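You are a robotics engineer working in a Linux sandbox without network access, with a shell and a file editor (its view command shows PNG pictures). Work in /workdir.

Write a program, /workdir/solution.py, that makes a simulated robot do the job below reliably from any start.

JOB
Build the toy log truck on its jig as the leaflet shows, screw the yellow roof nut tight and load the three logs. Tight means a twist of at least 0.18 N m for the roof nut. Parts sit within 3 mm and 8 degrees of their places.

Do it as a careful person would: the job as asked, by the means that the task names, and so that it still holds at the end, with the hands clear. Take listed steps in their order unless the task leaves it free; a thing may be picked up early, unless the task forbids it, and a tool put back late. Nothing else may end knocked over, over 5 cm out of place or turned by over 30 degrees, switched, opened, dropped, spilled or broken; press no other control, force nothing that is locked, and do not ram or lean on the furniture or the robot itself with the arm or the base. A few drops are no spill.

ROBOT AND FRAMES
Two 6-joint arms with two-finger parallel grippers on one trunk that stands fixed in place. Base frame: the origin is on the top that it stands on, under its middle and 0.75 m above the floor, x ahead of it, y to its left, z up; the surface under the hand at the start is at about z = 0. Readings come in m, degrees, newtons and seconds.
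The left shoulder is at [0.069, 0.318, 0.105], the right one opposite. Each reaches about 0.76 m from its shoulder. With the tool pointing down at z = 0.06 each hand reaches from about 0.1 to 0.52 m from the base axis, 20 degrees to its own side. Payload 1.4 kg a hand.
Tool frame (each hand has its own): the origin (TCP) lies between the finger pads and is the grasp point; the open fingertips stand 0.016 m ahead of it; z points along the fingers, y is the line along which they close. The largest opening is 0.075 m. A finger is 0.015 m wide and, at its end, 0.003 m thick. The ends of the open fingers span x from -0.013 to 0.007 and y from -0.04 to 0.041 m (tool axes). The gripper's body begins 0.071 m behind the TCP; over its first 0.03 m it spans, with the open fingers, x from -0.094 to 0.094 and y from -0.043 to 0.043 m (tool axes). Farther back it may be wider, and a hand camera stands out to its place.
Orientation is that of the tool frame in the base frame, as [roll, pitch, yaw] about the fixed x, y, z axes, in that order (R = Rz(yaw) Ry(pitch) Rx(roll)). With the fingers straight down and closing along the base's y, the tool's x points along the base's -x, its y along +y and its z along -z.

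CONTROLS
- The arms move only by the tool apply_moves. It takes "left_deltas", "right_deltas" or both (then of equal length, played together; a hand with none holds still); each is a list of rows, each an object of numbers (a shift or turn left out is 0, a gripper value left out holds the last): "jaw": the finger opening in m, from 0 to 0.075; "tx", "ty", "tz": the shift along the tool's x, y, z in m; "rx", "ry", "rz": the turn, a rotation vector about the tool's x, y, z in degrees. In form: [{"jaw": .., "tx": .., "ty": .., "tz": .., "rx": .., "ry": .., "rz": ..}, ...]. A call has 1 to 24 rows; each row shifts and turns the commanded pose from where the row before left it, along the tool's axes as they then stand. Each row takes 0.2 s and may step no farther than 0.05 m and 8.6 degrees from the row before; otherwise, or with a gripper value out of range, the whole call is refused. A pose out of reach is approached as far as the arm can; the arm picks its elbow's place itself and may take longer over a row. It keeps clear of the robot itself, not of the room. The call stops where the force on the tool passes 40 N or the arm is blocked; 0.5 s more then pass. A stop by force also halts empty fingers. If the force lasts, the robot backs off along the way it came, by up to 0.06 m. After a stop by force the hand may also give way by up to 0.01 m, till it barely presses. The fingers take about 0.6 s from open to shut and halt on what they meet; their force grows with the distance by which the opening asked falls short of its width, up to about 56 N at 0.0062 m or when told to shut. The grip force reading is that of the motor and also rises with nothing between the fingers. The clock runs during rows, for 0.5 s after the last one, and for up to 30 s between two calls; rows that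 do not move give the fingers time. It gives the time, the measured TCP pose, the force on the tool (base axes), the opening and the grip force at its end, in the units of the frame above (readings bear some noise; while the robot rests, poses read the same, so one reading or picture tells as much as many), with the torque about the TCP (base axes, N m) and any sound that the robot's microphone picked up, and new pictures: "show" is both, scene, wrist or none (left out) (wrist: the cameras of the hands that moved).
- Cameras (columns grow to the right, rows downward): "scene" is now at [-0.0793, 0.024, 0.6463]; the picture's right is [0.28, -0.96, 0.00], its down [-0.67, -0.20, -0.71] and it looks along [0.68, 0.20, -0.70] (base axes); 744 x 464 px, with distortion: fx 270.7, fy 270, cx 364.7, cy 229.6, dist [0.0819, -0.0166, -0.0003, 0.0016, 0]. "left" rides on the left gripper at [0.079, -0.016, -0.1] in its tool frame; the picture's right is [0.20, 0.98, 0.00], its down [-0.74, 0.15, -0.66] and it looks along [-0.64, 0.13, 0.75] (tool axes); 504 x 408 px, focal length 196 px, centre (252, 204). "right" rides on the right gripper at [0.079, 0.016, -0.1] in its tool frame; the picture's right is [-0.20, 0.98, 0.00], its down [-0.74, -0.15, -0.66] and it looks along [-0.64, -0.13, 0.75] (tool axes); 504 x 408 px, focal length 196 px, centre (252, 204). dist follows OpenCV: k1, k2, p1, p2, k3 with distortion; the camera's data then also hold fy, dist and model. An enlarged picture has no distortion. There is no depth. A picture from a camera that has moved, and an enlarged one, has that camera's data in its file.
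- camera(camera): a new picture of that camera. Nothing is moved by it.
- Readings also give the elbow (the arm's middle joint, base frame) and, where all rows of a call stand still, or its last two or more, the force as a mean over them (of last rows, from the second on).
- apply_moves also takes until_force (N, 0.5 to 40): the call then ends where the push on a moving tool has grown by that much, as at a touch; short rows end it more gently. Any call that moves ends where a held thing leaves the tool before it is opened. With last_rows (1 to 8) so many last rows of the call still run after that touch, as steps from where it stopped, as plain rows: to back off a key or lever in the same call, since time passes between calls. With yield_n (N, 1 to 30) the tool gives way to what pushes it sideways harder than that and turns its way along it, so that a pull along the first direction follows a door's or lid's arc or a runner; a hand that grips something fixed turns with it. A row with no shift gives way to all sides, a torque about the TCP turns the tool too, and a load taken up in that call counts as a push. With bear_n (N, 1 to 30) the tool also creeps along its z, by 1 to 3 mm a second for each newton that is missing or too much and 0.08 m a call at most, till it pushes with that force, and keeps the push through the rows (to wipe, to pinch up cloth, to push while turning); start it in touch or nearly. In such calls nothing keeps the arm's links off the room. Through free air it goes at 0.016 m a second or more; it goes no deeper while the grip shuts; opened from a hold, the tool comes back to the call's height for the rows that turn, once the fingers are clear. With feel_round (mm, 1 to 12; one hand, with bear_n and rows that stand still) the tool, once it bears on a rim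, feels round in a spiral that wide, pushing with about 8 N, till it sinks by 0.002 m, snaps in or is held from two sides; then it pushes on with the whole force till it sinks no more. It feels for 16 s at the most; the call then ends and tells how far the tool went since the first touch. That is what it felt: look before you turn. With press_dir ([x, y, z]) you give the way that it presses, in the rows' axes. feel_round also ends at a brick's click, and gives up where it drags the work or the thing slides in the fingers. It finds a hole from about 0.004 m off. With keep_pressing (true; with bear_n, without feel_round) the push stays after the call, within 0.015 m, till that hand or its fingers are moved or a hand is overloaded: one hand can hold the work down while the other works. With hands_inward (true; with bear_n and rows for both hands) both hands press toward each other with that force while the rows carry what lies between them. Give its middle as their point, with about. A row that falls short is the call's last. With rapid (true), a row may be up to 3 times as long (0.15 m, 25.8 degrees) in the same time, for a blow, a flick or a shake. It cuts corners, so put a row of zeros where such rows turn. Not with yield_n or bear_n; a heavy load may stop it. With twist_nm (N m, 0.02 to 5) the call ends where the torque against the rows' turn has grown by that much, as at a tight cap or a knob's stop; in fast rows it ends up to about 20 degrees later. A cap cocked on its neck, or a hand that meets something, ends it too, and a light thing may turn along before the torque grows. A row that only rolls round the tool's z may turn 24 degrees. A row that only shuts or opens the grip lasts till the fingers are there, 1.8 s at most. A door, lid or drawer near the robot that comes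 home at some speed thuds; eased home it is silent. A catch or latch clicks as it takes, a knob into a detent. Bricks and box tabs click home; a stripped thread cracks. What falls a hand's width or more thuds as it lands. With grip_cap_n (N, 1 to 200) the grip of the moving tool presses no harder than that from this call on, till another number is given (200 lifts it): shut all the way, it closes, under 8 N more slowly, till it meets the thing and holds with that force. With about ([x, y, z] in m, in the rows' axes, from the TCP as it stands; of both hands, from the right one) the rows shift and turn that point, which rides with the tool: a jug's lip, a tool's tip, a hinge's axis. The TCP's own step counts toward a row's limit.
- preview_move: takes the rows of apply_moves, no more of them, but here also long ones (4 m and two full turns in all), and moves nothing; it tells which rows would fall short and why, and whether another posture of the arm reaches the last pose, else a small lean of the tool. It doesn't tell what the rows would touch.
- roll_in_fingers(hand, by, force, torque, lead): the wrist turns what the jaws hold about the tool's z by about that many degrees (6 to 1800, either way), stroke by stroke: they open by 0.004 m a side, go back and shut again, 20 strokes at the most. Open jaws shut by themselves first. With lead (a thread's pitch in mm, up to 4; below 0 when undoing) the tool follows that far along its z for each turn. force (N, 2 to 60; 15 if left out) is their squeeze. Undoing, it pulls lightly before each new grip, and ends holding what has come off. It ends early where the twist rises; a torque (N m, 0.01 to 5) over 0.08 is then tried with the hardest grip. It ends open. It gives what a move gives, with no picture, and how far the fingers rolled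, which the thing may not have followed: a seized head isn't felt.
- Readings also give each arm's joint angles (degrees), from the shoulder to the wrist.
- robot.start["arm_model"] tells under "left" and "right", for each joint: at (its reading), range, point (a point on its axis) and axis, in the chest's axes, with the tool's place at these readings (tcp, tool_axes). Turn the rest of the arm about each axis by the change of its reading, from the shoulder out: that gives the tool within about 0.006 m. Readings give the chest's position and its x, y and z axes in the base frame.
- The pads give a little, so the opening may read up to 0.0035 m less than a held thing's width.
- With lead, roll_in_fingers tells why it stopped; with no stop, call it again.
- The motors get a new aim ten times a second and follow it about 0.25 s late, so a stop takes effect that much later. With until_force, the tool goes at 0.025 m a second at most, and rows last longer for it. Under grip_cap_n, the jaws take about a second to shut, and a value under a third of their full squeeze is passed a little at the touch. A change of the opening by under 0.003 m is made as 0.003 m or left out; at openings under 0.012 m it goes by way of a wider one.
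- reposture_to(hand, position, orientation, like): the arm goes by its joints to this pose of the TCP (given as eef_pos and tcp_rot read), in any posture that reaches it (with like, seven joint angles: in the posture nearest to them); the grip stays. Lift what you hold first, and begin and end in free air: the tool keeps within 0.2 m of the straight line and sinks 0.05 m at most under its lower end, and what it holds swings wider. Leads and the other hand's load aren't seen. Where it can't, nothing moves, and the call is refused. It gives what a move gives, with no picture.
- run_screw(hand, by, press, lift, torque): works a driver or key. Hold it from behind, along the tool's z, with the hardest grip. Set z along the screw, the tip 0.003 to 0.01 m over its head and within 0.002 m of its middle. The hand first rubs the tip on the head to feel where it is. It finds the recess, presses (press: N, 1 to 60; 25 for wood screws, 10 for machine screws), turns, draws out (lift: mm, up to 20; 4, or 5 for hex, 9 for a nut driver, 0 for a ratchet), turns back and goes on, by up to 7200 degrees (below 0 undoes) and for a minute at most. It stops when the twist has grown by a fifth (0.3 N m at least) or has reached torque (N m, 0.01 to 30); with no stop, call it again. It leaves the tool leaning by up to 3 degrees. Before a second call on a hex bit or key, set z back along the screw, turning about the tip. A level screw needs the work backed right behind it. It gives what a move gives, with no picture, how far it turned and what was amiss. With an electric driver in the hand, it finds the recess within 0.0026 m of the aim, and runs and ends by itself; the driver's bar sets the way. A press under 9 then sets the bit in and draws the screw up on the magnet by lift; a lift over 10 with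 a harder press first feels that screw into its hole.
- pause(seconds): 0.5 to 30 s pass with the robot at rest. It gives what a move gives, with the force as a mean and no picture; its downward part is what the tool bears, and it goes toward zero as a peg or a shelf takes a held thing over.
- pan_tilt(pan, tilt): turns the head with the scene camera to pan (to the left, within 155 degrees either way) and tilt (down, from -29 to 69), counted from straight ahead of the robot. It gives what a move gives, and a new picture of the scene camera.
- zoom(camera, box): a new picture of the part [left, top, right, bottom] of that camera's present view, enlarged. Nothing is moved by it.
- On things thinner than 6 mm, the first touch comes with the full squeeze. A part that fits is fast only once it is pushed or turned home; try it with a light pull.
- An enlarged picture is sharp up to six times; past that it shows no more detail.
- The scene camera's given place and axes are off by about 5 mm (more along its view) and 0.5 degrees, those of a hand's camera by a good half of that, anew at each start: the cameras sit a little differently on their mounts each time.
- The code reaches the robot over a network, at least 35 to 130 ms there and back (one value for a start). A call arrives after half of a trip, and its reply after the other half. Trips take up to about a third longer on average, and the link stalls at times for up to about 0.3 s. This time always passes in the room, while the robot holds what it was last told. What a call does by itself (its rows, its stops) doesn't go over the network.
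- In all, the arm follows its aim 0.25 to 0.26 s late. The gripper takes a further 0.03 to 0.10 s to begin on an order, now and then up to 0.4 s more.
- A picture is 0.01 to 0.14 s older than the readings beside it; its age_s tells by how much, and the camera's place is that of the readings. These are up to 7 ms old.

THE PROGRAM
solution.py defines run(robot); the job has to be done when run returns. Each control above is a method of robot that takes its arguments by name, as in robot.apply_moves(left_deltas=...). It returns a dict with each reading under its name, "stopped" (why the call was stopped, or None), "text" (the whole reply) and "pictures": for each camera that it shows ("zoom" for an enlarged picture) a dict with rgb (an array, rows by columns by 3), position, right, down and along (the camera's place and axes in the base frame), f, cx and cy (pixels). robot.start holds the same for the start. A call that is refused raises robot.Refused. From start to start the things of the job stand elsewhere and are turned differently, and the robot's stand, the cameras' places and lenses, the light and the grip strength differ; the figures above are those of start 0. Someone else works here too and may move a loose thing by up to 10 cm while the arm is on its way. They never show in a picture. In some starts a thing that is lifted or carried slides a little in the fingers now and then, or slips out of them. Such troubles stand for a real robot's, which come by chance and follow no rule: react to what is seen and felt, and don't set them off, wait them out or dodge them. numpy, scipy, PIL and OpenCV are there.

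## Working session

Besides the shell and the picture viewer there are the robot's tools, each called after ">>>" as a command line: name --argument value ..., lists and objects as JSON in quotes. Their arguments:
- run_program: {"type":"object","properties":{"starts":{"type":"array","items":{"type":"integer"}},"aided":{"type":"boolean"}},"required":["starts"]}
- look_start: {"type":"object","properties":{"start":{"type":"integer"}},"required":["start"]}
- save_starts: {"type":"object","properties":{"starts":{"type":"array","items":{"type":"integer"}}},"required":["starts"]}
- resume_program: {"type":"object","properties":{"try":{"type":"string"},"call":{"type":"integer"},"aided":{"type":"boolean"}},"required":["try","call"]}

Start 0 reads:
time: 0.0
left_eef_pos: [0.1881, 0.6293, 0.1091]
left_tcp_rot: [179.0, 0.0, -179.8]
left_force: [-0.2, 0.5, 0.5]
left_moment: [0.05, 0.0, 0.03]
left_width: 0.075
left_grip_force: 0.0
left_joint angles: [-62.2, 21.3, 0.0, 82.9, 75.0, 90.5, -62.0]
left_elbow: [0.114, 0.4018, 0.3511]
right_eef_pos: [0.3967, -0.2964, 0.1184]
right_tcp_rot: [179.7, -2.3, 180.0]
right_force: [0.7, 0.3, -0.6]
right_moment: [0.01, 0.0, 0.01]
right_width: 0.075
right_grip_force: 0.1
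right_joint angles: [0.4, 26.7, 0.0, 73.5, 82.1, 89.7, 0.3]
right_elbow: [0.1981, -0.299, 0.3409]
chest position: [0.0, 0.0, 0.1054]
chest axes: [[1.0, 0.0, 0.0], [0.0, 1.0, 0.0], [0.0, 0.0, 1.0]]
head pan, tilt: [16.5, 44.5]
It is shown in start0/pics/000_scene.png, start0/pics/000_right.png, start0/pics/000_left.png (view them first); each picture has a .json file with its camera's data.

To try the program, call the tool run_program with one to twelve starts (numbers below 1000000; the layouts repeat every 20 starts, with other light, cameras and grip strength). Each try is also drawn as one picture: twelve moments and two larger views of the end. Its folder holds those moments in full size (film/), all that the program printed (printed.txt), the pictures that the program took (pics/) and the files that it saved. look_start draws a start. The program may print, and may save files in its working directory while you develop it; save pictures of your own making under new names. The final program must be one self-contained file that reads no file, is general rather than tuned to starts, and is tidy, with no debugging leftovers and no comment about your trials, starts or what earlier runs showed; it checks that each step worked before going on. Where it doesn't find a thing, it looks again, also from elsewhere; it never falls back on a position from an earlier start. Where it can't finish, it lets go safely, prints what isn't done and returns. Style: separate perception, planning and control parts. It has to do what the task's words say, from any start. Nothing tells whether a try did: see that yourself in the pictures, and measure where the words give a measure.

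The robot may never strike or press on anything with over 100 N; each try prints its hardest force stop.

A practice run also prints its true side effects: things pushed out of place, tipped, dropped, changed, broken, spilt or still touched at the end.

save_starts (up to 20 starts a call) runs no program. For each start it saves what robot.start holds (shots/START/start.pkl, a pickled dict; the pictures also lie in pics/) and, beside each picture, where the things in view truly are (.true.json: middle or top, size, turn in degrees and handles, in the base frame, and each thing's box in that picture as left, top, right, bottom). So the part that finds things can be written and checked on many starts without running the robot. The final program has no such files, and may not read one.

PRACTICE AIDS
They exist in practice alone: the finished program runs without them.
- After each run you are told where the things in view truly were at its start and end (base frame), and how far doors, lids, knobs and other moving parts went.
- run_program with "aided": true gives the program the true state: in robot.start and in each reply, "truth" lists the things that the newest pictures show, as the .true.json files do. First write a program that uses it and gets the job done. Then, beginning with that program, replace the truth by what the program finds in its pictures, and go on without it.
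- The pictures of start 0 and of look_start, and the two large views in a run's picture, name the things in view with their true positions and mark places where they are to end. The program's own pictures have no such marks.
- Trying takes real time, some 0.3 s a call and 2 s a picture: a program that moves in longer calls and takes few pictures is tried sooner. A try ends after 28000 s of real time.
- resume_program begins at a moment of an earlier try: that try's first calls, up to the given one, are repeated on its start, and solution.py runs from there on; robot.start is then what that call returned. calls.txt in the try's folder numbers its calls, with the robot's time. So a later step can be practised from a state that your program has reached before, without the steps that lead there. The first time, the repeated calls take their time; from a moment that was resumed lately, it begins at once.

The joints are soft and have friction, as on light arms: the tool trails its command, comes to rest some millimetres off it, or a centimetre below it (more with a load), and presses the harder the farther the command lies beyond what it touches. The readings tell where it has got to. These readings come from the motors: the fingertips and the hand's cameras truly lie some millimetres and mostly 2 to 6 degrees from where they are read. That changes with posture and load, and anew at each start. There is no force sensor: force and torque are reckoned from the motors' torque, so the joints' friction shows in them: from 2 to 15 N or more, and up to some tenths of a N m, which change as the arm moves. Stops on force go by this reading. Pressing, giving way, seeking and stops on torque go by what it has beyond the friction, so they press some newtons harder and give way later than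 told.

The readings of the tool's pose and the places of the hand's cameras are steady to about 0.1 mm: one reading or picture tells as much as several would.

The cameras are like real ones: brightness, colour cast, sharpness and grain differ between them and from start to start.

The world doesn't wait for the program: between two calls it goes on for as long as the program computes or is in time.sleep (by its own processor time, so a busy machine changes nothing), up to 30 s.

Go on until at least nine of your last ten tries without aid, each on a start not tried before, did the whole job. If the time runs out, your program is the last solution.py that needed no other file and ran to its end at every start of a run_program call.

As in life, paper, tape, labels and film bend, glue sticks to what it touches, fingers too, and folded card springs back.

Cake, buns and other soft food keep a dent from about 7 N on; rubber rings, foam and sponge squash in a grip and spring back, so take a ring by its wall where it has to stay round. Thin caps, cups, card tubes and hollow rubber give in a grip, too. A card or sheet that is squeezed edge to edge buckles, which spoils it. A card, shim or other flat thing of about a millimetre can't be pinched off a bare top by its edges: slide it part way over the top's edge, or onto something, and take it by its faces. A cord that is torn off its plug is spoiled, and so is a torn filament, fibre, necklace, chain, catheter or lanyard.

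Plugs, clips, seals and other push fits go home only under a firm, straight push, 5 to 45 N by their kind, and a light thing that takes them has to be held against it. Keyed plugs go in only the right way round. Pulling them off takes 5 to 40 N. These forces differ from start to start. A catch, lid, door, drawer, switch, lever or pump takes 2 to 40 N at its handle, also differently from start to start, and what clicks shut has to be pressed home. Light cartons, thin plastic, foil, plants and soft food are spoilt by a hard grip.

```bash
cd /workdir; ls -laR . | head -50; for f in start0/pics/*.json; do echo $f; cat $f; echo; done; nproc; free -g; python3 -V; pip list 2>/dev/null
```

```text
.:
total 16
drwxr-xr-x  4 agent agent 4096 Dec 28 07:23 .
drwxr-xr-x 22 root  root  4096 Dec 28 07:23 ..
drwxr-xr-x  2 agent agent 4096 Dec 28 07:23 pics
drwxr-xr-x  3 agent agent 4096 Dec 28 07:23 start0

./pics:
total 8
drwxr-xr-x 2 agent agent 4096 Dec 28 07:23 .
drwxr-xr-x 4 agent agent 4096 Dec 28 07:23 ..

./start0:
total 12
drwxr-xr-x 3 agent agent 4096 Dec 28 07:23 .
drwxr-xr-x 4 agent agent 4096 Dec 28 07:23 ..
drwxr-xr-x 2 agent agent 4096 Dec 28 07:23 pics

./start0/pics:
total 1052
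drwxr-xr-x 2 agent agent   4096 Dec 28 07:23 .
drwxr-xr-x 3 agent agent   4096 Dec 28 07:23 ..
-rw-r--r-- 1 agent agent    198 Jan  1  1970 000_left.json
-rw-r--r-- 1 agent agent 272760 Jan  1  1970 000_left.png
-rw-r--r-- 1 agent agent    199 Jan  1  1970 000_right.json
-rw-r--r-- 1 agent agent 246715 Jan  1  1970 000_right.png
-rw-r--r-- 1 agent agent    276 Jan  1  1970 000_scene.json
-rw-r--r-- 1 agent agent 531494 Jan  1  1970 000_scene.png
start0/pics/000_left.json
{"position": [0.1098, 0.6102, 0.2086], "right": [-0.2064, 0.9783, 0.0167], "down": [0.7378, 0.1443, 0.6594], "along": [0.6428, 0.1484, -0.7516], "f": 196.3, "cx": 252.0, "cy": 204.0, "age_s": 0.036}
start0/pics/000_right.json
{"position": [0.3222, -0.2805, 0.2218], "right": [0.2028, 0.9793, -0.003], "down": [0.7639, -0.1564, 0.626], "along": [0.6125, -0.1293, -0.7797], "f": 196.3, "cx": 252.0, "cy": 204.0, "age_s": 0.035}
start0/pics/000_scene.json
{"position": [-0.0793, 0.024, 0.6463], "right": [0.2842, -0.9588, 0.0], "down": [-0.672, -0.1992, -0.7133], "along": [0.6838, 0.2027, -0.7009], "f": 270.7, "cx": 364.7, "cy": 229.6, "fy": 270.0, "dist": [0.0819, -0.0166, -0.0003, 0.0016, 0], "model": "radial", "age_s": 0.037}
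2
               total        used        free      shared  buff/cache   available
Mem:               3           0           3           0           0           3
Swap:              0           0           0
Python 3.13.15
```

View /workdir/start0/pics/000_scene.png

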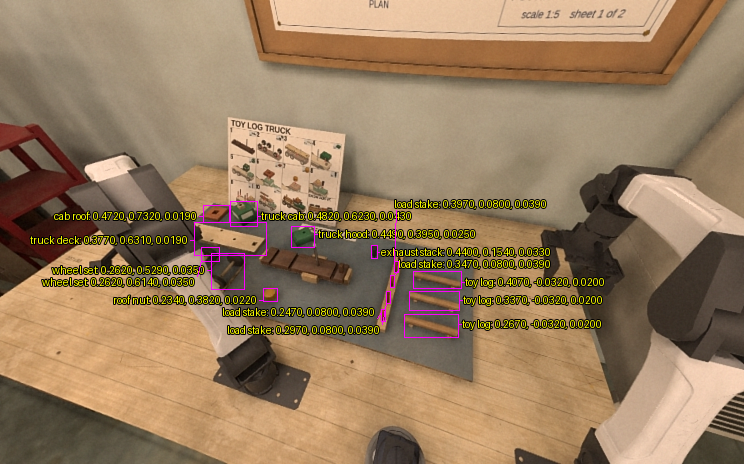

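View /workdir/start0/pics/000_right.png

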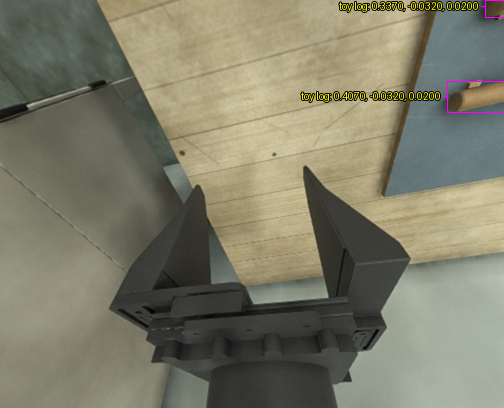

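View /workdir/start0/pics/000_left.png

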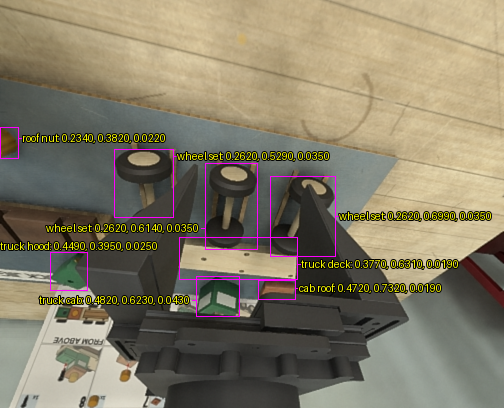

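>>> save_starts --starts '[0,1,2,3,4,5,6,7,8,9,10,11,12,13,14,15,16,17,18,19]'

```text
shots/0: start.pkl, pics/000_scene.true.json, pics/000_right.true.json, pics/000_left.true.json
shots/1: start.pkl, pics/000_scene.true.json, pics/000_right.true.json, pics/000_left.true.json
shots/2: start.pkl, pics/000_scene.true.json, pics/000_right.true.json, pics/000_left.true.json
shots/3: start.pkl, pics/000_scene.true.json, pics/000_right.true.json, pics/000_left.true.json
shots/4: start.pkl, pics/000_scene.true.json, pics/000_right.true.json, pics/000_left.true.json
shots/5: start.pkl, pics/000_scene.true.json, pics/000_right.true.json, pics/000_left.true.json
shots/6: start.pkl, pics/000_scene.true.json, pics/000_right.true.json, pics/000_left.true.json
shots/7: start.pkl, pics/000_scene.true.json, pics/000_right.true.json, pics/000_left.true.json
shots/8: start.pkl, pics/000_scene.true.json, pics/000_right.true.json, pics/000_left.true.json
shots/9: start.pkl, pics/000_scene.true.json, pics/000_right.true.json, pics/000_left.true.json
shots/10: start.pkl, pics/000_scene.true.json, pics/000_right.true.json, pics/000_left.true.json
shots/11: start.pkl, pics/000_scene.true.json, pics/000_right.true.json, pics/000_left.true.json
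shots/12: start.pkl, pics/000_scene.true.json, pics/000_right.true.json, pics/000_left.true.json
shots/13: start.pkl, pics/000_scene.true.json, pics/000_right.true.json, pics/000_left.true.json
shots/14: start.pkl, pics/000_scene.true.json, pics/000_right.true.json, pics/000_left.true.json
shots/15: start.pkl, pics/000_scene.true.json, pics/000_right.true.json, pics/000_left.true.json
shots/16: start.pkl, pics/000_scene.true.json, pics/000_right.true.json, pics/000_left.true.json
shots/17: start.pkl, pics/000_scene.true.json, pics/000_right.true.json, pics/000_left.true.json
shots/18: start.pkl, pics/000_scene.true.json, pics/000_right.true.json, pics/000_left.true.json
shots/19: start.pkl, pics/000_scene.true.json, pics/000_right.true.json, pics/000_left.true.json
```

```bash
cd /workdir; cat > solution.py <<'E'
import pickle
def run(robot):
    print({k:v for k,v in robot.start.items() if k!='pictures'})
    r=robot.zoom(camera='scene', box=[220,110,356,230])
    print(r['text'])
    robot.zoom(camera='scene', box=[225,125,290,190])
    robot.zoom(camera='scene', box=[285,130,350,195])
    robot.zoom(camera='scene', box=[225,170,290,230])
    robot.zoom(camera='scene', box=[280,170,350,230])
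    robot.zoom(camera='scene', box=[250,220,374,310])
    robot.zoom(camera='scene', box=[350,230,474,350])
    robot.zoom(camera='scene', box=[180,190,304,300])
E
python3 -c "import numpy, scipy, cv2, PIL; print(numpy.__version__, scipy.__version__, cv2.__version__, PIL.__version__)"; python3 -c "import matplotlib"; python3 -c "import numba"; python3 -c "import mujoco"; which gcc g++ cc
```

```text
2.3.5 1.16.1 4.12.0 12.3.0Traceback (most recent call last):
  File "<string>", line 1, in <module>
    import matplotlib
ModuleNotFoundError: No module named 'matplotlib'
Traceback (most recent call last):
  File "<string>", line 1, in <module>
    import numba
ModuleNotFoundError: No module named 'numba'
which: no gcc in (/usr/local/sbin:/usr/local/bin:/usr/sbin:/usr/bin:/sbin:/bin)
which: no g++ in (/usr/local/sbin:/usr/local/bin:/usr/sbin:/usr/bin:/sbin:/bin)
which: no cc in (/usr/local/sbin:/usr/local/bin:/usr/sbin:/usr/bin:/sbin:/bin)
```

>>> run_program --starts '[0]' --aided true

```text
start 0: the program ran to its end; ended at 1 s after 8 calls; force stops 0; side effects: none; picture: runs/002_start0/film.png
truly, at the start (base frame, m): wheel set middle [0.262, 0.529, 0.035], turned -90.0 degrees; wheel set middle [0.262, 0.614, 0.035], turned -90.0 degrees; wheel set middle [0.262, 0.699, 0.035], turned -90.0 degrees; truck deck middle [0.377, 0.631, 0.019], turned -90.0 degrees; truck cab middle [0.482, 0.623, 0.043], turned 61.0 degrees; truck hood middle [0.449, 0.395, 0.025], turned 136.0 degrees; cab roof middle [0.472, 0.732, 0.019], turned -90.0 degrees; exhaust stack middle [0.44, 0.154, 0.033], turned -134.0 degrees; load stake middle [0.247, 0.08, 0.039], turned -90.0 degrees; load stake middle [0.297, 0.08, 0.039], turned -90.0 degrees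; load stake middle [0.347, 0.08, 0.039], turned -90.0 degrees; load stake middle [0.397, 0.08, 0.039], turned -90.0 degrees; toy log middle [0.267, -0.032, 0.02], turned -148.0 degrees; toy log middle [0.337, -0.032, 0.02], turned -148.0 degrees; toy log middle [0.407, -0.032, 0.02], turned -147.0 degrees; roof nut middle [0.234, 0.382, 0.022], turned -67.0 degrees
truly, at the end (base frame, m): wheel set middle [0.262, 0.529, 0.035], turned -90.0 degrees; wheel set middle [0.262, 0.614, 0.035], turned -90.0 degrees; wheel set middle [0.262, 0.699, 0.035], turned -90.0 degrees; truck deck middle [0.377, 0.631, 0.019], turned -90.0 degrees; truck cab middle [0.482, 0.623, 0.043], turned 61.0 degrees; truck hood middle [0.449, 0.395, 0.025], turned 136.0 degrees; cab roof middle [0.472, 0.732, 0.019], turned -90.0 degrees; exhaust stack middle [0.44, 0.154, 0.033], turned -134.0 degrees; load stake middle [0.247, 0.08, 0.039], turned -90.0 degrees; load stake middle [0.297, 0.08, 0.039], turned -90.0 degrees; load stake middle [0.347, 0.08, 0.039], turned -90.0 degrees; load stake middle [0.397, 0.08, 0.039], turned -90.0 degrees; toy log middle [0.267, -0.032, 0.02], turned -148.0 degrees; toy log middle [0.337, -0.032, 0.02], turned -148.0 degrees; toy log middle [0.407, -0.032, 0.02], turned -147.0 degrees; roof nut middle [0.234, 0.382, 0.022], turned -67.0 degrees
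.067]}, {'name': 'load stake', 'centre': [0.297, 0.08, 0.039], 'size': [0.008, 0.008, 0.056], 'yaw': -90.0, 'tilt': 0, 'foot_top_z': [0.011, 0.067]}, {'name': 'load stake', 'centre': [0.347, 0.08, 0.039], 'size': [0.008, 0.008, 0.056], 'yaw': -90.0, 'tilt': 0, 'foot_top_z': [0.011, 0.067]}, {'name': 'load stake', 'centre': [0.397, 0.08, 0.039], 'size': [0.008, 0.008, 0.056], 'yaw': -90.0, 'tilt': 0, 'foot_top_z': [0.011, 0.067]}, {'name': 'toy log', 'centre': [0.267, -0.032, 0.02], 'size': [0.018, 0.018, 0.124], 'yaw': -148.0, 'tilt': 90, 'foot_top_z': [0.011, 0.029]}, {'name': 'toy log', 'centre': [0.337, -0.032, 0.02], 'size': [0.018, 0.018, 0.124], 'yaw': -148.0, 'tilt': 90, 'foot_top_z': [0.011, 0.029]}, {'name': 'toy log', 'centre': [0.407, -0.032, 0.02], 'size': [0.018, 0.018, 0.124], 'yaw': -147.0, 'tilt': 90, 'foot_top_z': [0.011, 0.029]}, {'name': 'roof nut', 'centre': [0.234, 0.382, 0.022], 'size': [0.03, 0.03, 0.022], 'yaw': -67.0, 'tilt': 0, 'foot_top_z': [0.011, 0.033]}], 'arm_model': {'left': {'at': [-62.2, 21.27, 0.0, 82.88, 74.96, 90.46, -61.96], 'range': [[-148.0, 173.0], [-88.0, 118.0], [0.0, 0.0], [2.0, 175.0], [-88.0, 88.0], [2.0, 178.0], [-118.0, 118.0]], 'point': [[0.06, 0.3, -0.0409], [0.0694, 0.3177, 0.0], [0.0694, 0.3177, 0.0], [0.114, 0.4024, 0.246], [0.2317, 0.6255, 0.2443], [0.2506, 0.6615, 0.1709], [0.2322, 0.6272, 0.135]], 'axis': [[0.0, 0.0, -1.0], [-0.8846, 0.4664, 0.0], [0.0, 0.0, 0.0], [-0.8846, 0.4664, 0.0], [-0.8846, 0.4664, 0.0], [0.4663, 0.8845, 0.0154], [-0.0001, -0.0173, 0.9999]], 'slides': [False, False, False, False, False, False, False], 'tcp': [0.1882, 0.6292, 0.004], 'tool_axes': [[-1.0, -0.0042, -0.0002], [-0.0042, 0.9998, 0.0173], [0.0001, 0.0173, -0.9999]]}, 'right': {'at': [0.39, 26.67, 0.0, 73.47, 82.15, 89.66, 0.35], 'range':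 [[-148.0, 173.0], [-88.0, 118.0], [0.0, 0.0], [2.0, 175.0], [-88.0, 88.0], [2.0, 178.0], [-118.0, 118.0]], 'point': [[0.06, -0.3, -0.0409], [0.08, -0.2998, 0.0], [0.08, -0.2998, 0.0], [0.1985, -0.299, 0.2359], [0.4502, -0.2973, 0.2519], [0.4867, -0.2971, 0.1764], [0.4459, -0.2971, 0.1427]], 'axis': [[0.0, 0.0, 1.0], [-0.0069, 1.0, 0.0], [0.0, 0.0, 0.0], [-0.0069, 1.0, 0.0], [-0.0069, 1.0, 0.0], [-0.9992, -0.0069, 0.0399], [-0.0399, 0.0057, -0.9992]], 'slides': [False, False, False, False, False, False, False], 'tcp': [0.3967, -0.2964, 0.0135], 'tool_axes': [[-0.9992, -0.0008, 0.0399], [-0.0006, 1.0, 0.0057], [-0.0399, 0.0057, -0.9992]]}}}
3.90 times; it has an f, cx and cy of its own
```

```bash
cd /workdir; ls -R runs | head -60; cat runs/002_start0/printed.txt | head -c 6000; echo; cat runs/002_start0/calls.txt; cat shots/0/pics/000_scene.true.json
```

```text
runs:
002_start0

runs/002_start0:
calls.txt
film
film.png
pics
printed.txt
solution.py

runs/002_start0/film:
00_0s.png
01_0s.png
02_0s.png
03_0s.png
04_0s.png
05_0s.png
06_1s.png
07_1s.png
08_1s.png
09_1s.png
10_1s.png
11_1s.png

runs/002_start0/pics:
000_left.json
000_left.png
000_right.json
000_right.png
000_scene.json
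000_scene.png
001_zoom.json
001_zoom.png
002_zoom.json
002_zoom.png
003_zoom.json
003_zoom.png
004_zoom.json
004_zoom.png
005_zoom.json
005_zoom.png
006_zoom.json
006_zoom.png
007_zoom.json
007_zoom.png
008_zoom.json
008_zoom.png
{'stopped': None, 'text': 'time: 0.0\nleft_eef_pos: [0.1881, 0.6293, 0.1091]\nleft_tcp_rot: [179.0, 0.0, -179.8]\nleft_force: [-0.2, 0.5, 0.5]\nleft_moment: [0.05, 0.0, 0.03]\nleft_width: 0.075\nleft_grip_force: 0.0\nleft_joint angles: [-62.2, 21.3, 0.0, 82.9, 75.0, 90.5, -62.0]\nleft_elbow: [0.114, 0.4018, 0.3511]\nright_eef_pos: [0.3967, -0.2964, 0.1184]\nright_tcp_rot: [179.7, -2.3, 180.0]\nright_force: [0.7, 0.3, -0.6]\nright_moment: [0.01, 0.0, 0.01]\nright_width: 0.075\nright_grip_force: 0.1\nright_joint angles: [0.4, 26.7, 0.0, 73.5, 82.1, 89.7, 0.3]\nright_elbow: [0.1981, -0.299, 0.3409]\nchest position: [0.0, 0.0, 0.1054]\nchest axes: [[1.0, 0.0, 0.0], [0.0, 1.0, 0.0], [0.0, 0.0, 1.0]]\nhead pan, tilt: [16.5, 44.5]', 'time': 0.0, 'left_eef_pos': [0.1881, 0.6293, 0.1091], 'left_tcp_rot': [179.0, 0.0, -179.8], 'left_force': [-0.2, 0.5, 0.5], 'left_moment': [0.05, 0.0, 0.03], 'left_width': 0.075, 'left_grip_force': 0.0, 'left_joint angles': [-62.2, 21.3, 0.0, 82.9, 75.0, 90.5, -62.0], 'left_elbow': [0.114, 0.4018, 0.3511], 'right_eef_pos': [0.3967, -0.2964, 0.1184], 'right_tcp_rot': [179.7, -2.3, 180.0], 'right_force': [0.7, 0.3, -0.6], 'right_moment': [0.01, 0.0, 0.01], 'right_width': 0.075, 'right_grip_force': 0.1, 'right_joint angles': [0.4, 26.7, 0.0, 73.5, 82.1, 89.7, 0.3], 'right_elbow': [0.1981, -0.299, 0.3409], 'chest position': [0.0, 0.0, 0.1054], 'chest axes': [[1.0, 0.0, 0.0], [0.0, 1.0, 0.0], [0.0, 0.0, 1.0]], 'head pan, tilt': [16.5, 44.5], 'truth': [{'name': 'wheel set', 'centre': [0.262, 0.529, 0.035], 'size': [0.048, 0.048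, 0.092], 'yaw': -90.0, 'tilt': 90, 'foot_top_z': [0.01, 0.06]}, {'name': 'wheel set', 'centre': [0.262, 0.614, 0.035], 'size': [0.048, 0.048, 0.092], 'yaw': -90.0, 'tilt': 90, 'foot_top_z': [0.01, 0.06]}, {'name': 'wheel set', 'centre': [0.262, 0.699, 0.035], 'size': [0.048, 0.048, 0.092], 'yaw': -90.0, 'tilt': 90, 'foot_top_z': [0.01, 0.06]}, {'name': 'truck deck', 'centre': [0.377, 0.631, 0.019], 'size': [0.258, 0.06, 0.016], 'yaw': -90.0, 'tilt': 0, 'foot_top_z': [0.011, 0.027]}, {'name': 'truck cab', 'centre': [0.482, 0.623, 0.043], 'size': [0.054, 0.054, 0.064], 'yaw': 61.0, 'tilt': 0, 'foot_top_z': [0.011, 0.075]}, {'name': 'truck hood', 'centre': [0.449, 0.395, 0.025], 'size': [0.058, 0.046, 0.028], 'yaw': 136.0, 'tilt': 0, 'foot_top_z': [0.011, 0.039]}, {'name': 'cab roof', 'centre': [0.472, 0.732, 0.019], 'size': [0.058, 0.058, 0.015], 'yaw': -90.0, 'tilt': 0, 'foot_top_z': [0.011, 0.026]}, {'name': 'exhaust stack', 'centre': [0.44, 0.154, 0.033], 'size': [0.019, 0.019, 0.044], 'yaw': -134.0, 'tilt': 0, 'foot_top_z': [0.011, 0.055]}, {'name': 'load stake', 'centre': [0.247, 0.08, 0.039], 'size': [0.008, 0.008, 0.056], 'yaw': -90.0, 'tilt': 0, 'foot_top_z': [0.011, 0.067]}, {'name': 'load stake', 'centre': [0.297, 0.08, 0.039], 'size': [0.008, 0.008, 0.056], 'yaw': -90.0, 'tilt': 0, 'foot_top_z': [0.011, 0.067]}, {'name': 'load stake', 'centre': [0.347, 0.08, 0.039], 'size': [0.008, 0.008, 0.056], 'yaw': -90.0, 'tilt': 0, 'foot_top_z': [0.011, 0.067]}, {'name': 'load stake', 'centre': [0.397, 0.08, 0.039], 'size': [0.008, 0.008, 0.056], 'yaw': -90.0, 'tilt': 0, 'foot_top_z': [0.011, 0.067]}, {'name': 'toy log', 'centre': [0.267, -0.032, 0.02], 'size': [0.018, 0.018, 0.124], 'yaw': -148.0, 'tilt': 90, 'foot_top_z': [0.011, 0.029]}, {'name': 'toy log', 'centre': [0.337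, -0.032, 0.02], 'size': [0.018, 0.018, 0.124], 'yaw': -148.0, 'tilt': 90, 'foot_top_z': [0.011, 0.029]}, {'name': 'toy log', 'centre': [0.407, -0.032, 0.02], 'size': [0.018, 0.018, 0.124], 'yaw': -147.0, 'tilt': 90, 'foot_top_z': [0.011, 0.029]}, {'name': 'roof nut', 'centre': [0.234, 0.382, 0.022], 'size': [0.03, 0.03, 0.022], 'yaw': -67.0, 'tilt': 0, 'foot_top_z': [0.011, 0.033]}], 'arm_model': {'left': {'at': [-62.2, 21.27, 0.0, 82.88, 74.96, 90.46, -61.96], 'range': [[-148.0, 173.0], [-88.0, 118.0], [0.0, 0.0], [2.0, 175.0], [-88.0, 88.0], [2.0, 178.0], [-118.0, 118.0]], 'point': [[0.06, 0.3, -0.0409], [0.0694, 0.3177, 0.0], [0.0694, 0.3177, 0.0], [0.114, 0.4024, 0.246], [0.2317, 0.6255, 0.2443], [0.2506, 0.6615, 0.1709], [0.2322, 0.6272, 0.135]], 'axis': [[0.0, 0.0, -1.0], [-0.8846, 0.4664, 0.0], [0.0, 0.0, 0.0], [-0.8846, 0.4664, 0.0], [-0.8846, 0.4664, 0.0], [0.4663, 0.8845, 0.0154], [-0.0001, -0.0173, 0.9999]], 'slides': [False, False, False, False, False, False, False], 'tcp': [0.1882, 0.6292, 0.004], 'tool_axes': [[-1.0, -0.0042, -0.0002], [-0.0042, 0.9998, 0.0173], [0.0001, 0.0173, -0.9999]]}, 'right': {'at': [0.39, 26.67, 0.0, 73.47, 82.15, 89.66, 0.35], 'range': [[-148.0, 173.0], [-88.0, 118.0], [0.0, 0.0], [2.0, 175.0], [-88.0, 88.0], [2.0, 178.0], [-118.0, 118.0]], 'point': [[0.06, -0.3, -0.0409], [0.08, -0.2998, 0.0], [0.08, -0.2998, 0.0], [0.1985, -0.299, 0.2359], [0.4502, -0.2973, 0.2519], [0.4867, -0.2971, 0.1764], [0.4459, -0.2971, 0.1427]], 'axis': [[0.0, 0.0, 1.0], [-0.0069, 1.0, 0.0], [0.0, 0.0, 0.0], [-0.0069, 1.0, 0.0], [-0.0069, 1.0, 0.0], [-0.9992, -0.0069, 0.0399], [-0.0399, 0.0057, -0.9992]], 'slides': [False, False, False, False, False, False, False], 'tcp': [0.3967, -0.2964, 0.0135], 'tool_axes': [[-0.9992, -0.0008, 0.0399], [-0.0006, 1.0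, 0.0057], [-0.0399, 0.0057, -0.9992]]}}}
3.90 times; it has an f, cx and cy of its own

1 0.1 s zoom
2 0.2 s zoom
3 0.3 s zoom
4 0.4 s zoom
5 0.5 s zoom
6 0.6 s zoom
7 0.7 s zoom
8 0.8 s zoom
{"time_s": 0.0, "things": [{"name": "wheel set", "centre": [0.262, 0.529, 0.035], "size": [0.048, 0.048, 0.092], "yaw": -90.0, "tilt": 90, "foot_top_z": [0.01, 0.06], "box": [211, 253, 244, 289]}, {"name": "wheel set", "centre": [0.262, 0.614, 0.035], "size": [0.048, 0.048, 0.092], "yaw": -90.0, "tilt": 90, "foot_top_z": [0.01, 0.06], "box": [201, 247, 219, 261]}, {"name": "wheel set", "centre": [0.262, 0.699, 0.035], "size": [0.048, 0.048, 0.092], "yaw": -90.0, "tilt": 90, "foot_top_z": [0.01, 0.06]}, {"name": "truck deck", "centre": [0.377, 0.631, 0.019], "size": [0.258, 0.06, 0.016], "yaw": -90.0, "tilt": 0, "foot_top_z": [0.011, 0.027], "box": [194, 222, 266, 255]}, {"name": "truck cab", "centre": [0.482, 0.623, 0.043], "size": [0.054, 0.054, 0.064], "yaw": 61.0, "tilt": 0, "foot_top_z": [0.011, 0.075], "box": [230, 201, 257, 226]}, {"name": "truck hood", "centre": [0.449, 0.395, 0.025], "size": [0.058, 0.046, 0.028], "yaw": 136.0, "tilt": 0, "foot_top_z": [0.011, 0.039], "box": [291, 226, 314, 247]}, {"name": "cab roof", "centre": [0.472, 0.732, 0.019], "size": [0.058, 0.058, 0.015], "yaw": -90.0, "tilt": 0, "foot_top_z": [0.011, 0.026], "box": [203, 205, 229, 222]}, {"name": "exhaust stack", "centre": [0.44, 0.154, 0.033], "size": [0.019, 0.019, 0.044], "yaw": -134.0, "tilt": 0, "foot_top_z": [0.011, 0.055], "box": [371, 245, 377, 258]}, {"name": "load stake", "centre": [0.247, 0.08, 0.039], "size": [0.008, 0.008, 0.056], "yaw": -90.0, "tilt": 0, "foot_top_z": [0.011, 0.067], "box": [381, 309, 385, 321]}, {"name": "load stake", "centre": [0.297, 0.08, 0.039], "size": [0.008,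 0.008, 0.056], "yaw": -90.0, "tilt": 0, "foot_top_z": [0.011, 0.067], "box": [386, 291, 390, 303]}, {"name": "load stake", "centre": [0.347, 0.08, 0.039], "size": [0.008, 0.008, 0.056], "yaw": -90.0, "tilt": 0, "foot_top_z": [0.011, 0.067], "box": [390, 275, 394, 287]}, {"name": "load stake", "centre": [0.397, 0.08, 0.039], "size": [0.008, 0.008, 0.056], "yaw": -90.0, "tilt": 0, "foot_top_z": [0.011, 0.067], "box": [394, 261, 398, 272]}, {"name": "toy log", "centre": [0.267, -0.032, 0.02], "size": [0.018, 0.018, 0.124], "yaw": -148.0, "tilt": 90, "foot_top_z": [0.011, 0.029], "box": [404, 314, 458, 337]}, {"name": "toy log", "centre": [0.337, -0.032, 0.02], "size": [0.018, 0.018, 0.124], "yaw": -148.0, "tilt": 90, "foot_top_z": [0.011, 0.029], "box": [409, 291, 459, 310]}, {"name": "toy log", "centre": [0.407, -0.032, 0.02], "size": [0.018, 0.018, 0.124], "yaw": -147.0, "tilt": 90, "foot_top_z": [0.011, 0.029], "box": [413, 271, 461, 288]}, {"name": "roof nut", "centre": [0.234, 0.382, 0.022], "size": [0.03, 0.03, 0.022], "yaw": -67.0, "tilt": 0, "foot_top_z": [0.011, 0.033], "box": [263, 288, 277, 301]}]}
```

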